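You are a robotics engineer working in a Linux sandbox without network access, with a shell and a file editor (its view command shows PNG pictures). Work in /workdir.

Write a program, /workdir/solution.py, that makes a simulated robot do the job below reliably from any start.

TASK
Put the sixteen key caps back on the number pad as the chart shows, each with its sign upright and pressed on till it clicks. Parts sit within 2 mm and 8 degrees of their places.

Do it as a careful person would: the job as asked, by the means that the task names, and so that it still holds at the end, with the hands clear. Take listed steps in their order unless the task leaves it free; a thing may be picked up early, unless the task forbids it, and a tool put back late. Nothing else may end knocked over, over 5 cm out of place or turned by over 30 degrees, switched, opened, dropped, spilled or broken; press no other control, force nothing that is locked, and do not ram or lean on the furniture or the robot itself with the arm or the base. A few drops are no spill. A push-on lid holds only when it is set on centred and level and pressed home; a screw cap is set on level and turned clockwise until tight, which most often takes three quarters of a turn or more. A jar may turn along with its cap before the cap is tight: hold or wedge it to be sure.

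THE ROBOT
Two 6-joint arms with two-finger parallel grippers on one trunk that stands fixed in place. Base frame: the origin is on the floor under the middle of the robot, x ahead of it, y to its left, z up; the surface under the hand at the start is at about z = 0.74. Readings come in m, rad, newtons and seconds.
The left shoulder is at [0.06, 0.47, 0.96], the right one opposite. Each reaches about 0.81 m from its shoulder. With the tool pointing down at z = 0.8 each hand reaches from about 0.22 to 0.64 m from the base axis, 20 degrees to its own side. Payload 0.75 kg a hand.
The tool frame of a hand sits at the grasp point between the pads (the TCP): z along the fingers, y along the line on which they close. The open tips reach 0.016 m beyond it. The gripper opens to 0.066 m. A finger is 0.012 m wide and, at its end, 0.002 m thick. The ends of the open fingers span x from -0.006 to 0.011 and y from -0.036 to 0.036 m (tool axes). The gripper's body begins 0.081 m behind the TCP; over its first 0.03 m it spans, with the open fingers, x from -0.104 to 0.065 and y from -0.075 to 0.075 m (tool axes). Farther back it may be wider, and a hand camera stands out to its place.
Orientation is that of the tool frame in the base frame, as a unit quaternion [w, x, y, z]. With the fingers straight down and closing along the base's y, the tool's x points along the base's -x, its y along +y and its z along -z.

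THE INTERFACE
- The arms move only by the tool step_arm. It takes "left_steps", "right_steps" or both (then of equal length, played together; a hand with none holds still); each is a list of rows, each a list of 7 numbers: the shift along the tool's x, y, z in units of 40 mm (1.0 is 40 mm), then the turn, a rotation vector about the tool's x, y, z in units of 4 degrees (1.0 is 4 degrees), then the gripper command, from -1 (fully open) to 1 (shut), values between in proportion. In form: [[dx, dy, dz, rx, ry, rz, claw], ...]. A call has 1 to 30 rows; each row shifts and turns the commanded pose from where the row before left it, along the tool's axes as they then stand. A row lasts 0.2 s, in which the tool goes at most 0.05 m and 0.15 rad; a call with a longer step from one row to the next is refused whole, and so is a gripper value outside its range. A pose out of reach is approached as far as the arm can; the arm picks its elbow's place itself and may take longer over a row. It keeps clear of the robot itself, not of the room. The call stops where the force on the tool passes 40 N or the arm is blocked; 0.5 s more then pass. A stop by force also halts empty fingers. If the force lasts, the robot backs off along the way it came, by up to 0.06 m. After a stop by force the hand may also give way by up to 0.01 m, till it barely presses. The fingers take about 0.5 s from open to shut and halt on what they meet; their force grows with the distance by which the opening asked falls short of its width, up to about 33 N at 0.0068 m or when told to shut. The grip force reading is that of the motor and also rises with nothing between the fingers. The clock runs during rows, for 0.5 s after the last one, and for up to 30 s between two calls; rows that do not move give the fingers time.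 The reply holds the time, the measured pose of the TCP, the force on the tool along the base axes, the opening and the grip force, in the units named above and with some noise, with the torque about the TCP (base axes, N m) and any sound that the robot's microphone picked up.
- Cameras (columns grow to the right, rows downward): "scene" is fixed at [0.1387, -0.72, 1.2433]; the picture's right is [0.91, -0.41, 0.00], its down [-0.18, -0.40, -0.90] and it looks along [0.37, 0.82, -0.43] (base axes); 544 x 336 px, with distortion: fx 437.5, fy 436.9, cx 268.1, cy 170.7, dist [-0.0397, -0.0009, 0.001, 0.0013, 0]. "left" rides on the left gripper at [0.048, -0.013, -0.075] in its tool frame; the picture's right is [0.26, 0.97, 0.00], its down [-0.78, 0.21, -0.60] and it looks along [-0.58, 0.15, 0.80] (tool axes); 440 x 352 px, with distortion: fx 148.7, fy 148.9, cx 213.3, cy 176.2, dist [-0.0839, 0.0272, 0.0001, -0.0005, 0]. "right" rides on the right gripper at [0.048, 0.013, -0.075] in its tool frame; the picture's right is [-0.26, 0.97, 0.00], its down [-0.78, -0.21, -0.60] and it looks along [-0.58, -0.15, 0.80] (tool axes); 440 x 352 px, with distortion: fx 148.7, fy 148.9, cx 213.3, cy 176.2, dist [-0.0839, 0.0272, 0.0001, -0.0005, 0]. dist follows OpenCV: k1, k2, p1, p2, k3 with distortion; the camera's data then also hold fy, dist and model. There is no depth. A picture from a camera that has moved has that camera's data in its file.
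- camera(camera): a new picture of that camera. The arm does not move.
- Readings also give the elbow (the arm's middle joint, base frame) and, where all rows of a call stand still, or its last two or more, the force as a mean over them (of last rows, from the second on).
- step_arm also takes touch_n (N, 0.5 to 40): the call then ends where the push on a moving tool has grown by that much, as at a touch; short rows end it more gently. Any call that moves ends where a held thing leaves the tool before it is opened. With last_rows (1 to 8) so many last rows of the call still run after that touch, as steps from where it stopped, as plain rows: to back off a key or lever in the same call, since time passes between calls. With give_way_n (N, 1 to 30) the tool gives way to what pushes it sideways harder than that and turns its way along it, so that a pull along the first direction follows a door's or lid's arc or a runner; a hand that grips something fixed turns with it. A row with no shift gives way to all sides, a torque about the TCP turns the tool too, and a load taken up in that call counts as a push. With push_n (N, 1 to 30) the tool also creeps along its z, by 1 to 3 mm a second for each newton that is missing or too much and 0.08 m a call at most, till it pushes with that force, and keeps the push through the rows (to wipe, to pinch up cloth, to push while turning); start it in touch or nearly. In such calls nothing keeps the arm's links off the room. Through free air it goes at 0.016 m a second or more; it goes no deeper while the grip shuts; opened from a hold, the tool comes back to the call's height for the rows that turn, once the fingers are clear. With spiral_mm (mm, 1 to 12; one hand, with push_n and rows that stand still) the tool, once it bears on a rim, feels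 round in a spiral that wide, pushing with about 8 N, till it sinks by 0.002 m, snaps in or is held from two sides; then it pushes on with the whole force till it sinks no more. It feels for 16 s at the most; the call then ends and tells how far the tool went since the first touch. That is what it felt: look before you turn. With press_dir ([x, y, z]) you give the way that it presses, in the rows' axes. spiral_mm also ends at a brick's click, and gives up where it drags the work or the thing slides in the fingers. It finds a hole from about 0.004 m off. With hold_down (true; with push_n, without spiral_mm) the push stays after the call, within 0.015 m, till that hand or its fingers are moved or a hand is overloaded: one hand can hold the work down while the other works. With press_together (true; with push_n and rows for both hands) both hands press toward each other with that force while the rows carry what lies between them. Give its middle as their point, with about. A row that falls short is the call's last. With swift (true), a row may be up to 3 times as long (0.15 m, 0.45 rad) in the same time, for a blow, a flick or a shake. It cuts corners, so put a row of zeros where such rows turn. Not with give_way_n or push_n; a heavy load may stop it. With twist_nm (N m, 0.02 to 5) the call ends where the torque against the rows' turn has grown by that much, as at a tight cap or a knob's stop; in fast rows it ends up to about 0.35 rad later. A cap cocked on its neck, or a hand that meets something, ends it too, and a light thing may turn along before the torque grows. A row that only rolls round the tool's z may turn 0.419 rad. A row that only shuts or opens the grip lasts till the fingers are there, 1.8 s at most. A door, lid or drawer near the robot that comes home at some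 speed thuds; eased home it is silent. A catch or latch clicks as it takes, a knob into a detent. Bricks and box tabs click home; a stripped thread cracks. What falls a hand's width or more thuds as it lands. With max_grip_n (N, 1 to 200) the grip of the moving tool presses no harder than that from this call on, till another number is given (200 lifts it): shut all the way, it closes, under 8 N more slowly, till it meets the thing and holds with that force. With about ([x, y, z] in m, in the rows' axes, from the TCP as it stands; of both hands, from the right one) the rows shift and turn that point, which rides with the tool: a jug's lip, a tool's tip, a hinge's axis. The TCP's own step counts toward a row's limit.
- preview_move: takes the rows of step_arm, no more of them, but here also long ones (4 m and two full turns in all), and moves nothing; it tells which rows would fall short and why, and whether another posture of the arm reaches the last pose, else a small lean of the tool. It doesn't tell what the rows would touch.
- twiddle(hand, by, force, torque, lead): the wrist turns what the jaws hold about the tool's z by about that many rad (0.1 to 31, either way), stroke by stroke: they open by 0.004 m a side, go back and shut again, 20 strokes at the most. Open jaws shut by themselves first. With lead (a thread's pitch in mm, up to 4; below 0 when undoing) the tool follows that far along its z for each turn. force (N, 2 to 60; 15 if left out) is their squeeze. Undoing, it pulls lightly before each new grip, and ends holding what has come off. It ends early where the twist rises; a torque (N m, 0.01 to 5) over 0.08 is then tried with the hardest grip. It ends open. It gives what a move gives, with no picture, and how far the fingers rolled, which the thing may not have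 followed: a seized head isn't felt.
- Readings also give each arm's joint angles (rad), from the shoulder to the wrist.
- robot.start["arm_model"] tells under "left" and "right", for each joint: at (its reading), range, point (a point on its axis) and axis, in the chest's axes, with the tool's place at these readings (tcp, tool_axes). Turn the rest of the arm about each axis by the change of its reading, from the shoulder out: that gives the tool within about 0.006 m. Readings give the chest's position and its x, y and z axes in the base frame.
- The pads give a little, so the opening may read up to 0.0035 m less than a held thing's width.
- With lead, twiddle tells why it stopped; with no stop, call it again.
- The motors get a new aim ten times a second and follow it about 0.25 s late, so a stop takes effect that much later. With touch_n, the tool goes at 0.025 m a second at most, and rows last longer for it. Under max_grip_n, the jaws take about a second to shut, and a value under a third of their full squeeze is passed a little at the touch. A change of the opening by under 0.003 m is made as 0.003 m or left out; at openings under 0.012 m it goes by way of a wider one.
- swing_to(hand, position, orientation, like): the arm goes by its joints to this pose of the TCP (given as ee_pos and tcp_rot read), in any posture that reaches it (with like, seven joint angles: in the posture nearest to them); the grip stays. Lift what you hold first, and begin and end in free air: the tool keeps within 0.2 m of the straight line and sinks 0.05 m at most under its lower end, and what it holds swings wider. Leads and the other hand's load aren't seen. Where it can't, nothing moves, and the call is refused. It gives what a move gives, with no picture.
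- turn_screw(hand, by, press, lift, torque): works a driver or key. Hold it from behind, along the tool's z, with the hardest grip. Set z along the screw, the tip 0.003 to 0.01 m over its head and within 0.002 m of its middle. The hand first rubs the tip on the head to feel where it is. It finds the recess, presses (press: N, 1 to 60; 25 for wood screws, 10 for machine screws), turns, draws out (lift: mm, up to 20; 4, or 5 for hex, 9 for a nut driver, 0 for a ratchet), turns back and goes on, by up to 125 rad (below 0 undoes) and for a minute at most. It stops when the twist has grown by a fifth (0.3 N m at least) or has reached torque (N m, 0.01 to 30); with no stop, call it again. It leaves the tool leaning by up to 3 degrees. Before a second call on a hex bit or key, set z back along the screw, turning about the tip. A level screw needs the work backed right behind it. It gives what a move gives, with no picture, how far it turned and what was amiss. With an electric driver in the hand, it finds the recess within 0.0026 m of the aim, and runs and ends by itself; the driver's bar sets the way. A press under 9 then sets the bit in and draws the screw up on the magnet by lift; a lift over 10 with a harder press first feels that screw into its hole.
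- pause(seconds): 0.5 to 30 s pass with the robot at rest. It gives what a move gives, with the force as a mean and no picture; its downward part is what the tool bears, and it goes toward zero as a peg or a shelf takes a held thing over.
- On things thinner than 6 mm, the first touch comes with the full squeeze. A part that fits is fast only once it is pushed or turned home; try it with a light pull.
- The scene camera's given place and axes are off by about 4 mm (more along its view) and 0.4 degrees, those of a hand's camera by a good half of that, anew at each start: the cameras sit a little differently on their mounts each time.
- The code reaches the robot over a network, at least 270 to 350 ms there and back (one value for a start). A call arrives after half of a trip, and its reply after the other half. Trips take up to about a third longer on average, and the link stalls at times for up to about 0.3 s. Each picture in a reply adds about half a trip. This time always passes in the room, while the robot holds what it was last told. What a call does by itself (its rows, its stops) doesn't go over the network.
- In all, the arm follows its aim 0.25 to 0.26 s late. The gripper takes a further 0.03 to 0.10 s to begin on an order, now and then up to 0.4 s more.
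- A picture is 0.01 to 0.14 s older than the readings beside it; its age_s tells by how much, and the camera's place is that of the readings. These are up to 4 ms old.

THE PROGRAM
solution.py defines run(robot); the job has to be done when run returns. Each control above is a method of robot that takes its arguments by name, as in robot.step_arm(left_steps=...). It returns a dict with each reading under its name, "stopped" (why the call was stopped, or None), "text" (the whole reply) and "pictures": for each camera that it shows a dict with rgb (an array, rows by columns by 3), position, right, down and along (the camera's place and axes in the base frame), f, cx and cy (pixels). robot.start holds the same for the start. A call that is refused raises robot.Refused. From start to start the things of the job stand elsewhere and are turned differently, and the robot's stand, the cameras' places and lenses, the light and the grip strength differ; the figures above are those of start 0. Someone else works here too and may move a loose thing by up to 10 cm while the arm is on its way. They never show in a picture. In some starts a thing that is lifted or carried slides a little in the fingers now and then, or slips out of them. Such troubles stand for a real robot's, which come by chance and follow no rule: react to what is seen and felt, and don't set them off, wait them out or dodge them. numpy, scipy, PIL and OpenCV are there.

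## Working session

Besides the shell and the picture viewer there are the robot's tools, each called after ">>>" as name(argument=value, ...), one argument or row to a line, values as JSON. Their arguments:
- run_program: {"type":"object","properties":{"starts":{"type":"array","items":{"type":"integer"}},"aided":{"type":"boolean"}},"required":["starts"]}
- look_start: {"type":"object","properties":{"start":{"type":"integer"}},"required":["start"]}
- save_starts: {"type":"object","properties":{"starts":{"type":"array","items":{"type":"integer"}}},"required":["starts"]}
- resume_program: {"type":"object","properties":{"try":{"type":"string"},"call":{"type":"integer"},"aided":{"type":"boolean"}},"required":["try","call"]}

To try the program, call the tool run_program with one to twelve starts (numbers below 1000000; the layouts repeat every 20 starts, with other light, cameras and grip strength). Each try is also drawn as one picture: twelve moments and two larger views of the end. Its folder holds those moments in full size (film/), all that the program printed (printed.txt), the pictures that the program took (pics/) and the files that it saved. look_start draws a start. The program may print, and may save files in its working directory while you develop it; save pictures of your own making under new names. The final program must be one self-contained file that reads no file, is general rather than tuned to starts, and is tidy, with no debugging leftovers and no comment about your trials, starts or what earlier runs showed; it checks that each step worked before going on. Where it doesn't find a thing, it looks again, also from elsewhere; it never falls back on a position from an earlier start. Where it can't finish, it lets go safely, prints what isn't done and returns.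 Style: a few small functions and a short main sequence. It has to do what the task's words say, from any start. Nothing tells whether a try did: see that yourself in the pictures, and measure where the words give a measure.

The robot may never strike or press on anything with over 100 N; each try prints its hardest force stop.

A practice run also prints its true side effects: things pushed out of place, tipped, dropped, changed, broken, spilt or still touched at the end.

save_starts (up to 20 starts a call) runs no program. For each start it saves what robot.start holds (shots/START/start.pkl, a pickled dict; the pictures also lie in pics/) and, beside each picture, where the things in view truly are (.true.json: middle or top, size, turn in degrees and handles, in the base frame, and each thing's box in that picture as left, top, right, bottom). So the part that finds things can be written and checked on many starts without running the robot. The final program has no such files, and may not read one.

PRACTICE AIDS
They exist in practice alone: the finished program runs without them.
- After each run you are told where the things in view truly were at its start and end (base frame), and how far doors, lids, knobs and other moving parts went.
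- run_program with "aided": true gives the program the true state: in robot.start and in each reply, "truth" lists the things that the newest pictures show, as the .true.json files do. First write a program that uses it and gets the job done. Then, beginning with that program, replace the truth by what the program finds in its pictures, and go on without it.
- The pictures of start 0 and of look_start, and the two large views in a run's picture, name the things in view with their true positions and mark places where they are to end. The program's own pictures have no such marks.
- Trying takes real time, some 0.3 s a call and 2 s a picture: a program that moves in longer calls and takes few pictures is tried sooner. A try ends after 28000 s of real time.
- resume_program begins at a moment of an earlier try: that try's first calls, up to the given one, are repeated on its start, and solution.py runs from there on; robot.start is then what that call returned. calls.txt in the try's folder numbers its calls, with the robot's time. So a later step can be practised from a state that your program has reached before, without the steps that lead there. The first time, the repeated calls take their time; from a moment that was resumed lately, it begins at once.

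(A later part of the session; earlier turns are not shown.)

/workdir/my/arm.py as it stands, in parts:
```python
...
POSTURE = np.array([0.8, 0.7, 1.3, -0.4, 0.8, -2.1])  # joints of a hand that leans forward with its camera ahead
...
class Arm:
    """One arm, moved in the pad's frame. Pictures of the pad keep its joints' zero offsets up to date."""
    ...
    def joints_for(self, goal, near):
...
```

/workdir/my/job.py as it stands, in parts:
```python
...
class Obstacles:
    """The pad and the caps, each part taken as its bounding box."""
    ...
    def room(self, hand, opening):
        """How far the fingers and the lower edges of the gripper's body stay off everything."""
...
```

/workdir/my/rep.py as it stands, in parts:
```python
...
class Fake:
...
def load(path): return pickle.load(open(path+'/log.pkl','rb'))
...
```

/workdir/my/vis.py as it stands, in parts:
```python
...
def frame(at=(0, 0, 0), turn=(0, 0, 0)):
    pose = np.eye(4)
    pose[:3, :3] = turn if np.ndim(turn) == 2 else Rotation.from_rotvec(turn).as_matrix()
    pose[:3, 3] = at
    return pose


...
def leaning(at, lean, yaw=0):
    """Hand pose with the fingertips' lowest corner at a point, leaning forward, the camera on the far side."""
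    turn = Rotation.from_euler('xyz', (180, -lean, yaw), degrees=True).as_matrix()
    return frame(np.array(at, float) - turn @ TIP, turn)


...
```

```bash
cd /workdir/my; cat t25.py | head -30; cat > t37.py <<'E'
from rep import *
L=load('../runs/027_start23'); R=Fake(L[0][2])
arms=[Arm(R,'right'),Arm(R,'left')]
for a in arms: a.pad=frame((520,-50,748))
print(arms[0].limits, arms[0].points)
def ok(a,g,elbow):
    try: j=a.joints_for(g,POSTURE)
    except Trouble: return False
    least=np.maximum(a.limits[:,0]+.1,(-9,-9,elbow,-1.7,.2,-9)); most=np.minimum(a.limits[:,1]-.06,(9,9,9,1.7,9,9))
    return ((least<j)&(j<most)).all()
for elbow,h in ((.5,60),(.5,30),(.25,60),(.25,30),(0.0,30)):
  for lean in (30,35,38):
    row=[]
    for y in (-200,-140,-90,-45,0,50,100,140,200):
        best=[]
        for yaw in (0,):
            x=60
            while any(ok(a,leaning((x+5,y,4),lean,w),elbow) and ok(a,leaning((x+5,y,h),lean,w),elbow) for a in arms for w in (yaw-16,yaw,yaw+16)): x+=5
            best.append(x)
        row.append(best[0])
    print(elbow,h,lean,row)
ob=Obstacles({'Num'},[])
for lean in (30,35,38,40): print(lean,ob.room(leaning((120,-100,4.5),lean),32),ob.room(leaning((120,0,4.5),lean),32),ob.room(leaning((120,0,6.6),lean),32))
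j=arms[0].joints_for(leaning((112,-50,5),35,4),POSTURE); print(j)
E
python t37.py; python - <<'E'
import pickle,numpy as np
L=pickle.load(open('/workdir/runs/027_start27/log.pkl','rb')); n=0; last=None
for e in L:
    n+=e[0] in('camera','step_arm','swing_to','pause')
    if e[0]=='camera' and n<200:
        for t in e[2].get('truth',[]):
            if t['centre'][0]>.6 and t['centre']!=last: last=t['centre']; print(n,t)
E
```

```text
from t24 import *
def settle(p,units):
    t=tilt(p); m=middle(p); body=cap_block(units)
    u=p[:3,2]; ax=np.cross((0,0,1),u); ax/=norm(ax)+1e-9
    to=0 if t<60 else 99.9 if t<130 else 180
    R=frame(turn=ax*np.radians(to-t))@frame(turn=p[:3,:3])
    if to==99.9:
        k=np.argmin(abs(R[2,:2])); a=R[:3,k]; h=np.cross((0,0,1),R[:3,2]); h/=norm(h); h*=np.sign(h@a)
        R=frame(turn=R[:3,2]*np.arctan2(np.cross(a,h)@R[:3,2],a@h))@R
    return frame((*(m-middle(R))[:2],-moved(R,body)[:,2].min()))@R
rng=np.random.default_rng(int(sys.argv[1]))
for n in range(14):
    i=rng.integers(16); key=ORDER[i]; job.mounted={'Num',*ORDER[:i]}; fill(ORDER[:i+1])
    at=(rng.uniform(-90,70),rng.uniform(-130,130))
    if n%2: at=(rng.uniform(-45,45),rng.uniform(-38,38))
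    R=frame(turn=Rotation.random(random_state=rng).as_matrix()); R=frame((*at,0))@R
    if (abs(np.array(at))<CASE/2+8).all():
        ob=Obstacles(job.mounted,[]); z=60
        pts=np.vstack([np.linspace(a,b,9) for a in cap_block(UNITS[key]) for b in cap_block(UNITS[key])])
        while ob.clearance(moved(up(z)@R,pts))>0.05 and z>5: z-=0.5
        pose=up(z)@R
    else:
        pose=settle(R,UNITS[key])
        if job.obstacles().clearance(moved(pose,cap_block(UNITS[key])))<1: continue
    t0=time.time(); out=['%s %s tilt %d:'%(key,np.round(middle(pose)),tilt(pose))]
    try:
        for r in range(5):
            g,aimed,op=stray_grip(job.arms,key,pose,job.obstacles()); spot=g.free_spot(job.obstacles())
            e=Rotation.from_matrix((g.hand(aimed) @ frame(turn=(np.pi, 0, 0)))[:3, :3]).as_euler('ZXY', degrees=True)
            out.append('%s yaw%d roll%d lean%d w%d op%d room%.1f -> %s tilt %d |'%(g.arm.side[0],e[0],e[1],-e[2],g.width,op,job.obstacles().room(g.hand(aimed),op),np.round(middle(spot)[:2]),tilt(spot)))
[[-3.05  3.05]
 [-1.82  1.22]
 [ 0.03  3.11]
 [-3.05  3.05]
 [-1.83  2.2 ]
 [-3.05  3.05]] [[  60.1 -470.   911.9]
 [  60.1 -470.   959.9]
 [ 133.9 -379.2 1242.5]
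 [ 259.8 -224.3 1255.4]
 [ 322.8 -146.9 1261.8]
 [ 321.3 -148.6 1157.1]]
0.5 60 30 [190, 170, 145, 115, 80, 60, 80, 110, 150]
0.5 60 35 [200, 185, 160, 130, 95, 60, 95, 125, 165]
0.5 60 38 [205, 190, 165, 135, 100, 60, 100, 135, 170]
0.5 30 30 [190, 170, 145, 115, 80, 60, 80, 110, 150]
0.5 30 35 [200, 185, 160, 130, 95, 60, 95, 125, 165]
0.5 30 38 [205, 190, 165, 135, 100, 60, 100, 135, 170]
0.25 60 30 [190, 170, 145, 115, 80, 60, 80, 110, 150]
0.25 60 35 [200, 185, 160, 130, 95, 60, 95, 125, 165]
0.25 60 38 [205, 190, 165, 135, 100, 60, 100, 135, 170]
0.25 30 30 [190, 170, 145, 115, 80, 60, 80, 110, 150]
0.25 30 35 [200, 185, 160, 130, 95, 60, 95, 125, 165]
0.25 30 38 [205, 190, 165, 135, 100, 60, 100, 135, 170]
0.0 30 30 [190, 170, 145, 115, 80, 60, 80, 110, 150]
0.0 30 35 [200, 185, 160, 130, 95, 60, 95, 125, 165]
0.0 30 38 [205, 190, 165, 135, 100, 60, 100, 135, 170]
30 7.5124999999999975 7.5124999999999975 9.612499999999999
35 6.018629393813667 1.8367329955095748 3.9367329955095727
38 0.9276354760387108 0.0 0.0
40 0.1634659457959735 0.0 0.0
[ 0.68  1.12  0.81 -0.5   0.75 -2.24]
78 {'name': 'key cap', 'centre': [0.641, -0.102, 0.753], 'size': [0.018, 0.037, 0.01], 'yaw': -99.0, 'tilt': 0, 'foot_top_z': [0.748, 0.758]}
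127 {'name': 'key cap', 'centre': [0.64, -0.104, 0.753], 'size': [0.018, 0.037, 0.01], 'yaw': -100.0, 'tilt': 0, 'foot_top_z': [0.748, 0.758]}
174 {'name': 'key cap', 'centre': [0.656, -0.095, 0.753], 'size': [0.018, 0.037, 0.01], 'yaw': -106.0, 'tilt': 0, 'foot_top_z': [0.748, 0.758]}
```

```bash
cd /workdir; cat build.sh; wc -l my/vis.py my/stray.py my/arm.py my/job.py my/spy.py; cat my/vis.py
```

```text
#!/bin/sh
cd /workdir; cat my/vis.py my/stray.py my/arm.py my/job.py my/spy.py > solution.py
[ -n "$1" ] && printf '\n%s\n' "$1" >> solution.py
python -c "import ast;ast.parse(open('/workdir/solution.py').read())"
  377 my/vis.py
  123 my/stray.py
  275 my/arm.py
  515 my/job.py
   86 my/spy.py
 1376 total
"""Puts the loose key caps back on the number pad.

Lengths are in mm. Poses are 4 x 4 matrices in the pad's frame: the origin on the mat under the pad's middle,
x toward the Num row, z up. A cap's own frame lies in the middle of its top, with x the way its sign stands.
"""
import contextlib
import functools
import itertools

import cv2
import numpy as np
from numpy.linalg import inv, norm
from scipy.optimize import linear_sum_assignment
from scipy.spatial.transform import Rotation

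# The chart: each key's row and column, the keys of double length, and the signs as strokes in tenths of a mm.
CHART = {'Num': (0, 0), '/': (0, 1), '*': (0, 2), '-': (0, 3), '7': (1, 0), '8': (1, 1), '9': (1, 2),
         '+': (1.5, 3), '4': (2, 0), '5': (2, 1), '6': (2, 2), '1': (3, 0), '2': (3, 1), '3': (3, 2),
         'Enter': (3.5, 3), '0': (4, 0.5), 'Del': (4, 2)}
UNITS = {key: (1, 1) for key in CHART} | {'+': (2, 1), 'Enter': (2, 1), '0': (1, 2)}
SIGNS = {
    '/': '-10,-47 10,47',
    '*': '0,14 0,29|-14,17 0,14 14,18|-10,1 0,14 10,0',
    '-': '-7,5 6,5',
    '+': '-33,4 33,4|0,-30 0,38',
    '1': '-25,30 3,40 2,-36|-26,-41 30,-41',
    '2': '-27,24 -14,39 8,40 23,28 17,6 -13,-20 -27,-40 29,-42',
    '3': '-29,25 -12,40 11,40 23,25 10,1 -8,-1|10,-11 23,-13 23,-33 3,-42 -21,-37 -28,-23',
    '4': '34,-23 -35,-20 14,45 16,-50',
    '5': '24,42 -21,40 -23,3 2,8 22,1 25,-28 8,-41 -15,-40 -29,-26',
    '6': '24,30 5,42 -18,34 -27,7 -21,-32 -2,-43 20,-36 24,-7 11,5 -7,4 -19,-2',
    '7': '-32,40 25,39 -4,-14 -12,-49',
    '8': '-12,11 -25,16 -22,36 1,42 22,32 19,12 9,3 -18,-1 -29,-29 -5,-43 21,-36 25,-13 10,-6',
    '9': '-27,-30 -8,-43 15,-36 24,-10 19,32 0,42 -23,33 -26,5 -12,-7 6,-6 18,0',
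    '0': '0,42 -19,33 -25,0 -19,-33 0,-42 19,-33 25,0 19,33 0,42',
    'Del': '-50,19 -49,-22 -21,-20 -10,2 -23,19 -50,18|26,-9 28,1 12,7 -1,-7 11,-20 25,-22|47,25 47,-25',
    'Enter': '-34,13 -53,14 -52,-13 -36,-13|-52,0 -38,0|-26,-16 -25,4 -10,5 -11,-15|'
             '6,12 3,-14 11,-14|-3,4 11,5|34,-1 27,5 20,-3 24,-14 33,-14|20,-3 34,-1|47,-16 43,5 58,3'}

# Sizes of the parts.
PITCH, CAP_FOOT, CAP_TOP, CAP_HEIGHT = 19.05, 18.0, 14.5, 10.0
PLATE, HOUSING, STEM, SEATED = 12.5, 17.0, 23.1, 29.8
CASE, HOLDER = np.array([103.3, 84.4]), np.array([118.0, 99.0])
MAT_MIDDLE, MAT_SIZE, MAT_HEIGHT = np.array([22, 0]), np.array([264, 480]), 3

# How a block's edges show in a picture: its outline in one of three ways, its top's rim, both, or not at all.
BRIGHT, DARK, RED, TOP, CAP, PLAIN = range(6)
FACES = np.array([(4, 5, 6, 7), (0, 1, 5, 4), (1, 2, 6, 5), (2, 3, 7, 6), (3, 0, 4, 7), (3, 2, 1, 0)])
BESIDE = np.array([(1, 2, 3, 4), (5, 2, 0, 4), (5, 3, 0, 1), (5, 4, 0, 2), (5, 1, 0, 3), (3, 2, 1, 4)])

# In the tool frame: the fingertips' lowest corner, and hulls round one half of the shut gripper.
TIP = np.array([-1.1, 0, 16])
GRIPPER = [np.array(hull, float) for hull in (
    [(9, 0, 16), (-1, 0, 16), (9, 2, 16), (-1, 2, 16), (20, 0, -35), (20, 22, -35), (-30, 0, -40), (-30, 28, -40)],
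    [(24, 0, -45), (24, 26, -45), (20, 0, -35), (20, 22, -35), (25, 0, -60), (25, 40, -60), (-30, 40, -60), (-30, 0, -60)],
    [(-30, 0, -40), (-30, 28, -40), (-30, 60, -75), (-60, 60, -75), (-60, -33, -75), (-40, -33, -75), (20, 40, -75)])]


# ---------------------------------------------------------------- geometry

def frame(at=(0, 0, 0), turn=(0, 0, 0)):
    pose = np.eye(4)
    pose[:3, :3] = turn if np.ndim(turn) == 2 else Rotation.from_rotvec(turn).as_matrix()
    pose[:3, 3] = at
    return pose


def yawed(degrees, at=(0, 0, 0)):
    return frame(at, (0, 0, np.radians(degrees)))


def up(height):
    return frame((0, 0, height))


def twist(pose):
    return np.r_[pose[:3, 3], Rotation.from_matrix(pose[:3, :3]).as_rotvec()]


def gap(goal, pose):
    return np.r_[(goal - pose)[:3, 3], twist(goal @ inv(pose))[3:]]


def between(start, goal, share):
    step = gap(goal, start) * share
    return frame(start[:3, 3] + step[:3], frame(turn=step[3:])[:3, :3] @ start[:3, :3])


def moved(pose, points):
    return np.asarray(points, float) @ pose[:3, :3].T + pose[:3, 3]


def leaning(at, lean, yaw=0):
    """Hand pose with the fingertips' lowest corner at a point, leaning forward, the camera on the far side."""
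    turn = Rotation.from_euler('xyz', (180, -lean, yaw), degrees=True).as_matrix()
    return frame(np.array(at, float) - turn @ TIP, turn)


def raised(hand, height):
    return up(max(0, height - moved(hand, TIP)[2])) @ hand


def heading(pose):
    return np.arctan2(pose[1, 0] - pose[0, 1], pose[0, 0] + pose[1, 1])


def middle(cap):
    return moved(cap, (0, 0, -CAP_HEIGHT / 2))


def seat(key, height=SEATED):
    row, column = CHART[key]
    return frame(((2 - row) * PITCH, (1.5 - column) * PITCH, height))


def on_mat(places, margin=0):
    return (abs(places[..., :2] - MAT_MIDDLE) < MAT_SIZE / 2 - margin).all(-1)


def flipped(cap):
    return cap @ frame((0, 0, -CAP_HEIGHT), (np.pi, 0, 0))


def block(at, low, high, foot, top=None):
    square = np.array([(1, 1), (-1, 1), (-1, -1), (1, -1)]) / 2
    return np.vstack([np.c_[square * size + at, [z] * 4] for size, z in ((foot, low), (foot if top is None else top, high))])


def cap_block(units):
    extra = (np.array(units) - 1) * PITCH
    return block((0, 0), -CAP_HEIGHT, 0, extra + CAP_FOOT, extra + CAP_TOP)


def pad_blocks(mounted):
    parts = [(block((0, 0), 0, PLATE - 0.1, CASE), PLAIN), (block((0, 0), PLATE - 0.1, PLATE, CASE - 8), BRIGHT)]
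    for corner, size in itertools.product(((1, 1), (-1, 1), (-1, -1), (1, -1)), ((5, 17.6), (17.6, 5))):
        parts.append((block((HOLDER - size) / 2 * corner, 0, 4.9, size), BRIGHT))
    for key in CHART:
        at = seat(key)[:2, 3]
        if key in mounted:
            parts.append((moved(seat(key), cap_block(UNITS[key])), TOP))
        else:
            parts += [(block(at, PLATE, HOUSING, 14.1, 11.3), DARK), (block(at, HOUSING, STEM, 5, 5.9), RED)]
    return parts


def finger_blocks(opening):
    return [(np.vstack([block((1.95, side * (opening / 2 + 7.8)), -12, 0, (25.3, 10.55))[:4],
                        block((3.85, side * (opening / 2 + 0.93)), 0, 16, (9.85, 1.86))[4:]]), DARK) for side in (1, -1)]


# ---------------------------------------------------------------- pictures

class View:
    """A hand camera's picture; place is the camera's pose, and hidden marks what the gripper covers."""

    def __init__(self, picture):
        self.rgb = picture['rgb'].astype(np.float32)
        self.lens = np.array([[picture['f'], 0, picture['cx']], [0, picture['fy'], picture['cy']], [0, 0, 1]])
        self.dist = np.array(picture['dist'], float)
        axes = Rotation.from_matrix(np.array([picture[name] for name in ('right', 'down', 'along')]).T)
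        self.place = frame(np.array(picture['position']) * 1000, axes.as_matrix())
        r, g, _ = cv2.split(self.rgb)
        self.layers = {BRIGHT: g, DARK: -g, RED: r - g, TOP: np.maximum(r, g), CAP: np.maximum(r, g)}
        self.hidden = np.zeros(r.shape, np.uint8)

    def pixels(self, points):
        x, y = np.moveaxis(points[..., :2] / np.maximum(points[..., 2:], 5), -1, 0)
        k1, k2, p1, p2, _ = self.dist
        r2 = np.minimum(x * x + y * y, 9)
        gain = 1 + k1 * r2 + k2 * r2 * r2
        bent = np.stack([x * gain + 2 * p1 * x * y + p2 * (r2 + 2 * x * x), y * gain + 2 * p2 * x * y + p1 * (r2 + 2 * y * y)], -1)
        return bent * self.lens.diagonal()[:2] + self.lens[:2, 2]

    def on_level(self, pixels, height):
        flat = cv2.undistortPointsIter(pixels.reshape(-1, 1, 2), self.lens, self.dist, None, None, (3, 30, 1e-6))[:, 0]
        rays = np.c_[flat, np.ones(len(flat))] @ self.place[:3, :3].T
        return self.place[:3, 3] + rays * ((height - self.place[2, 3]) / np.minimum(rays[:, 2], -1e-3))[:, None]

    def paint(self, canvas, points, value, rim):
        hull = cv2.convexHull(np.round(self.pixels(points)).astype(np.int32))
        cv2.fillConvexPoly(canvas, hull, value)
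        cv2.polylines(canvas, [hull], True, value, rim)

    def patch(self, pose, span):
        """The picture resampled on a square in a pose's xy plane (x up, y to the left), and where that is in sight."""
        x, y = np.meshgrid(span[::-1], span[::-1], indexing='ij')
        points = moved(inv(self.place) @ pose, np.stack([x, y, 0 * x], -1))
        pixels = self.pixels(points).astype(np.float32)
        hidden = cv2.remap(self.hidden, pixels, None, cv2.INTER_NEAREST, borderValue=255)
        return sample(self.rgb, pixels), (hidden == 0) & (norm(points[..., :2], axis=-1) < 1.5 * points[..., 2])


def sample(layer, pixels, how=cv2.INTER_CUBIC):
    return cv2.remap(layer, pixels.astype(np.float32), None, how, borderMode=cv2.BORDER_REPLICATE)


def painting_order(body, corners):
    """Blocks from low and far to high and near, each with the faces that the camera sees; corners are in its frame."""
    quads = corners[:, FACES]
    facing = (np.cross(quads[:, :, 1] - quads[:, :, 0], quads[:, :, 2] - quads[:, :, 1]) * quads[:, :, 0]).sum(-1) < 0
    return [(i, facing[i]) for i in np.lexsort((-norm(corners.mean(1), axis=1), body[:, 4, 2]))]


def visible_edges(view, parts, pose):
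    """Points on a body's edges that the camera should see, the edges' ways there, and how they show."""
    body = np.array([corners for corners, _ in parts])
    corners = moved(pose, body)
    pixels, cover, found = view.pixels(corners), np.zeros_like(view.hidden), []
    for rank, (i, facing) in enumerate(painting_order(body, corners)):
        view.paint(cover, corners[i], rank, 3)
        kind = parts[i][1]
        for face, side in itertools.product(np.nonzero(facing[:5])[0], range(4)):
            rim, outline = face == 0 and kind in (TOP, CAP), not facing[BESIDE[face, side]] and kind not in (TOP, PLAIN)
            a, b = FACES[face, side], FACES[face, (side + 1) % 4]
            length = min(norm(pixels[i, a] - pixels[i, b]), 300)
            count = (rim or outline) * int(length / (2.2 if rim or kind != CAP else 4.4))
            found += [(i, a, b, (1.5 + (length - 3) * (n + 0.5) / count) / length, kind, rank) for n in range(count)]
    i, a, b, share, kinds, ranks = np.array(found).reshape(-1, 6).T
    i, a, b = (index.astype(int) for index in (i, a, b))
    along = body[i, b] - body[i, a]
    points = body[i, a] + share[:, None] * along
    cover = np.pad(np.maximum(cover, view.hidden)[4:-4, 4:-4], 4, constant_values=255)
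    u, v = np.round(view.pixels(moved(pose, points))).clip(0, np.array(cover.shape[::-1]) - 1).astype(int).T
    seen = cover[v, u] <= ranks
    return points[seen], (along / norm(along, axis=1, keepdims=True))[seen], kinds[seen]


def inward(view, pose, points, along):
    at = view.pixels(moved(pose, points))
    way = view.pixels(moved(pose, points + 0.1 * along)) - at
    return at, way[:, ::-1] * (1, -1) / norm(way, axis=1, keepdims=True)


def slopes(view, kinds, at, normal, offsets):
    where = at[:, None] + offsets
    out = np.zeros(where.shape[:2])
    for kind in np.unique(kinds):
        own = kinds == kind
        half = 0.6 * normal[own, None]
        out[own] = sample(view.layers[kind], where[own] + half) - sample(view.layers[kind], where[own] - half)
    return out


def nearest_edges(view, kinds, at, normal, reach):
    steps = np.arange(-reach - 0.5, reach + 0.51, 0.25)
    slope = slopes(view, kinds, at, normal, steps[:, None] * normal[:, None])
    peak = (slope[:, 1:-1] >= slope[:, 2:]) & (slope[:, 1:-1] > slope[:, :-2])
    merit = peak * slope[:, 1:-1] * np.exp(-0.5 * (steps[1:-1] / reach) ** 2)
    best = merit.argmax(1) + 1
    before, top, after = (slope[np.arange(len(at)), best + k] for k in (-1, 0, 1))
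    offset = steps[best] + 0.125 * (after - before) / np.maximum(2 * top - before - after, 1e-3)
    return np.clip(offset, -reach - 1, reach + 1), np.clip(merit.max(1) / 30 - 0.15, 0, 1)


def track(view, parts, guess, spread, search=4, least=10):
    """Fit a body's pose to the picture's edges; spread is how far the guess may be off.

    Gives the pose, the share of the edges that fit, and the pose's covariance.
    """
    start = inv(view.place) @ guess
    pose, bloom = start.copy(), 0.0
    nudges = [frame(nudge[:3], nudge[3:]) for nudge in np.eye(6) * 1e-3]
    stiff = 1 / np.r_[spread, 0.3] ** 2
    for reach in (None, 2.5, 2, 1.5, 1.2):
        points, along, kinds = visible_edges(view, parts, pose)
        if len(points) < least:
            return guess, 0.0, None
        at, normal = inward(view, pose, points, along)
        if reach is None:
            grid = np.mgrid[-search:search + 1, -search:search + 1].reshape(2, -1).T
            merit = np.tanh(slopes(view, kinds, at, normal, grid) / 60).clip(-0.2).sum(0)
            pose[:2, 3] += grid[merit.argmax()] * np.median(moved(pose, points)[:, 2]) / view.lens[0, 0]
            continue
        offset, trust = nearest_edges(view, kinds, at, normal, reach)
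        rates = np.array([((view.pixels(moved(pose @ nudge, points)) - at) * normal).sum(1) * 1e3 for nudge in nudges] + [np.ones(len(at))])
        drift, step = np.r_[twist(inv(start) @ pose), 0], np.r_[np.zeros(6), bloom]
        for _ in range(6):
            weight = trust / (1 + ((offset - step @ rates) / (0.3 * reach)) ** 2) / 0.36
            doubt = inv(rates * weight @ rates.T + np.diag(stiff))
            step = doubt @ (rates @ (weight * offset) - stiff * drift)
        pose, bloom = pose @ frame(step[:3], step[3:6]), step[6]
    track.last = (kinds, at, normal, offset - step @ rates, trust, bloom)  #dev
    return view.place @ pose, float(np.mean((abs(offset - step @ rates) < 0.7) & (trust > 0.1))), doubt[:6, :6]


def find_pad(view, table):
    """Rough pose of the bare pad, from the pattern of its red stems."""
    r, g, b = cv2.split(view.rgb)
    red = cv2.GaussianBlur(r - g - abs(g - b), (0, 0), 1.2)
    red -= cv2.GaussianBlur(red, (0, 0), 4).clip(0)
    _, _, stats, spots = cv2.connectedComponentsWithStats((red > 0.3 * np.sort(red.ravel())[-40]).astype(np.uint8))
    spots = spots[(stats[:, 4] >= 4) & (stats[:, 4] < 250)][:80]
    if len(spots) < 13:
        return None
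    seen = view.on_level(spots, table + STEM)[:, :2] @ (1, 1j)
    anchor = seen[(abs(seen[:, None] - seen) < 40).sum(1).argmax()]
    stems = np.array([seat(key, STEM - 1)[:3, 3] for key in SIGNS])
    pattern = stems[:, :2] @ (1, 1j)
    turns = np.outer(np.exp(1j * np.radians(np.arange(0, 360, 4))), np.arange(0.8, 1.25, 0.05)).ravel()
    misses = abs((anchor + turns[:, None, None] * (pattern - pattern[:, None])).reshape(-1, len(stems), 1) - seen)
    best = misses[np.exp(-(misses.min(2) / 4) ** 2).sum(1).argmax()]
    hit = best.min(1) < 5
    if hit.sum() < 13:
        return None
    _, turn, at = cv2.solvePnP(stems[hit], spots[best.argmin(1)[hit]], view.lens, view.dist, flags=cv2.SOLVEPNP_SQPNP)
    return view.place @ frame(at.ravel(), turn.ravel())


def bright_spots(view):
    """Rough poses and units of the cap-sized bright spots on the mat."""
    span = np.arange(-150, 151)
    image, seen = view.patch(frame((*view.place[:2, 3], 0.7 * CAP_HEIGHT)), span)
    seen[[0, -1]] = seen[:, [0, -1]] = False
    light = image.max(-1).clip(0, 255).astype(np.uint8)
    ground = np.median(light[seen])
    light[~seen] = ground
    bright = (light > 1.3 * np.maximum(cv2.medianBlur(light, 61), 0.8 * ground)).astype(np.uint8)
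    cv2.drawContours(bright, cv2.findContours(bright, cv2.RETR_EXTERNAL, cv2.CHAIN_APPROX_SIMPLE)[0], -1, 1, -1)
    bright = cv2.morphologyEx(bright, cv2.MORPH_OPEN, cv2.getStructuringElement(cv2.MORPH_ELLIPSE, (9, 9)))
    count, labels, stats, middles = cv2.connectedComponentsWithStats(bright)
    smooth = cv2.GaussianBlur(light.astype(np.float32), (0, 0), 0.8)
    slope = cv2.Scharr(smooth, -1, 0, 1) + 1j * cv2.Scharr(smooth, -1, 1, 0)
    for label in range(1, count):
        own = (labels == label).astype(np.uint8)
        rim = cv2.morphologyEx(own, cv2.MORPH_GRADIENT, np.ones((5, 5))) > 0
        at = view.place[:2, 3] + span[-1] - middles[label][::-1]
        if 130 < stats[label, 4] < 1200 and seen[rim].all() and (abs(at) > CASE / 2 + 5).any():
            turn = np.angle((slope[rim] ** 4 / (abs(slope[rim]) + 1) ** 3).sum()) / 4
            sizes = np.ptp((np.argwhere(own) @ (1, 1j) * np.exp(-1j * turn)).view(float).reshape(-1, 2), axis=0)
            yield frame((*at, CAP_HEIGHT), (0, 0, turn)), (1, 1) if sizes.max() < 31 else (2, 1) if sizes[0] > sizes[1] else (1, 2)


def standard(images):
    """Square images as unit vectors, less their mean and their slope."""
    side = images.shape[-1]
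    plane = np.linalg.qr(np.c_[np.ones(side * side), np.mgrid[:side, :side].reshape(2, -1).T])[0]
    flat = images.reshape(*images.shape[:-2], -1)
    flat = flat - flat @ plane @ plane.T
    return flat / (norm(flat, axis=-1, keepdims=True) + 1e-9)


@functools.cache
def sign_images(key):
    """A key's sign in its four quarter turns, each from sharp to blurred."""
    span = np.arange(-17, 18) / 3
    lines = [[complex(*map(int, point.split(','))) / 10 for point in line.split()] for line in SIGNS[key].split('|')]
    dots = np.concatenate([np.linspace(a, b, round(abs(b - a) * 8), endpoint=False) for line in lines for a, b in zip(line, line[1:])])
    far = abs((span - 1j * span[:, None])[..., None] - dots)
    drawn = [np.exp(-0.5 * (far / blur) ** 2).sum(-1) for blur in (0.55, 0.8, 1.05)]
    return standard(np.array([[np.rot90(image, quarter) for image in drawn] for quarter in range(4)]))


def read_sign(view, pose, units):
    """How well a cap's top shows each key's sign (rows) in each quarter turn (columns), up to 1; None if it is hidden."""
    image, seen = view.patch(pose, np.arange(-19, 20) / 3)
    if seen.mean() < 0.95:
        return None
    shifted = standard(np.lib.stride_tricks.sliding_window_view(-image[..., 1], (35, 35))).reshape(25, -1)
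    off_centre = 0.015 * (np.mgrid[-2:3, -2:3] ** 2).sum(0).ravel()
    fitting = [[UNITS[key] == units[::(-1) ** quarter] for quarter in range(4)] for key in SIGNS]
    return np.where(fitting, [(sign_images(key) @ shifted.T - off_centre).max((1, 2)) for key in SIGNS], -1)


def find_sign(view, pose, key):
    """How far ahead of this pose the picture has an upright cap's sign, and how well it shows there, up to 1."""
    image = -view.patch(pose, np.arange(-29, 30) / 3)[0][:, 10:-10, 1]
    sign = sign_images(key)[0, 1].reshape(35, 35).astype(np.float32)
    around = cv2.dilate((sign > 0.5 * sign.max()).astype(np.float32), np.ones((9, 9)))
    scores = cv2.resize(cv2.matchTemplate(image, sign, cv2.TM_CCOEFF_NORMED, mask=around), None, fx=3, fy=3, interpolation=cv2.INTER_CUBIC).max(1)
    return (len(scores) // 2 - scores.argmax()) / 9, scores.max()


def read_socket(view, pose):
    """How well a cap's face shows the dark square of the socket that is on its underside, up to 1."""
    square = cv2.GaussianBlur(np.pad(np.ones((22, 22), np.float32), 5), (0, 0), 2)
    return cv2.matchTemplate(-view.patch(pose, np.arange(-21, 22) / 3)[0][..., 1], square, cv2.TM_CCOEFF_NORMED).max()
```

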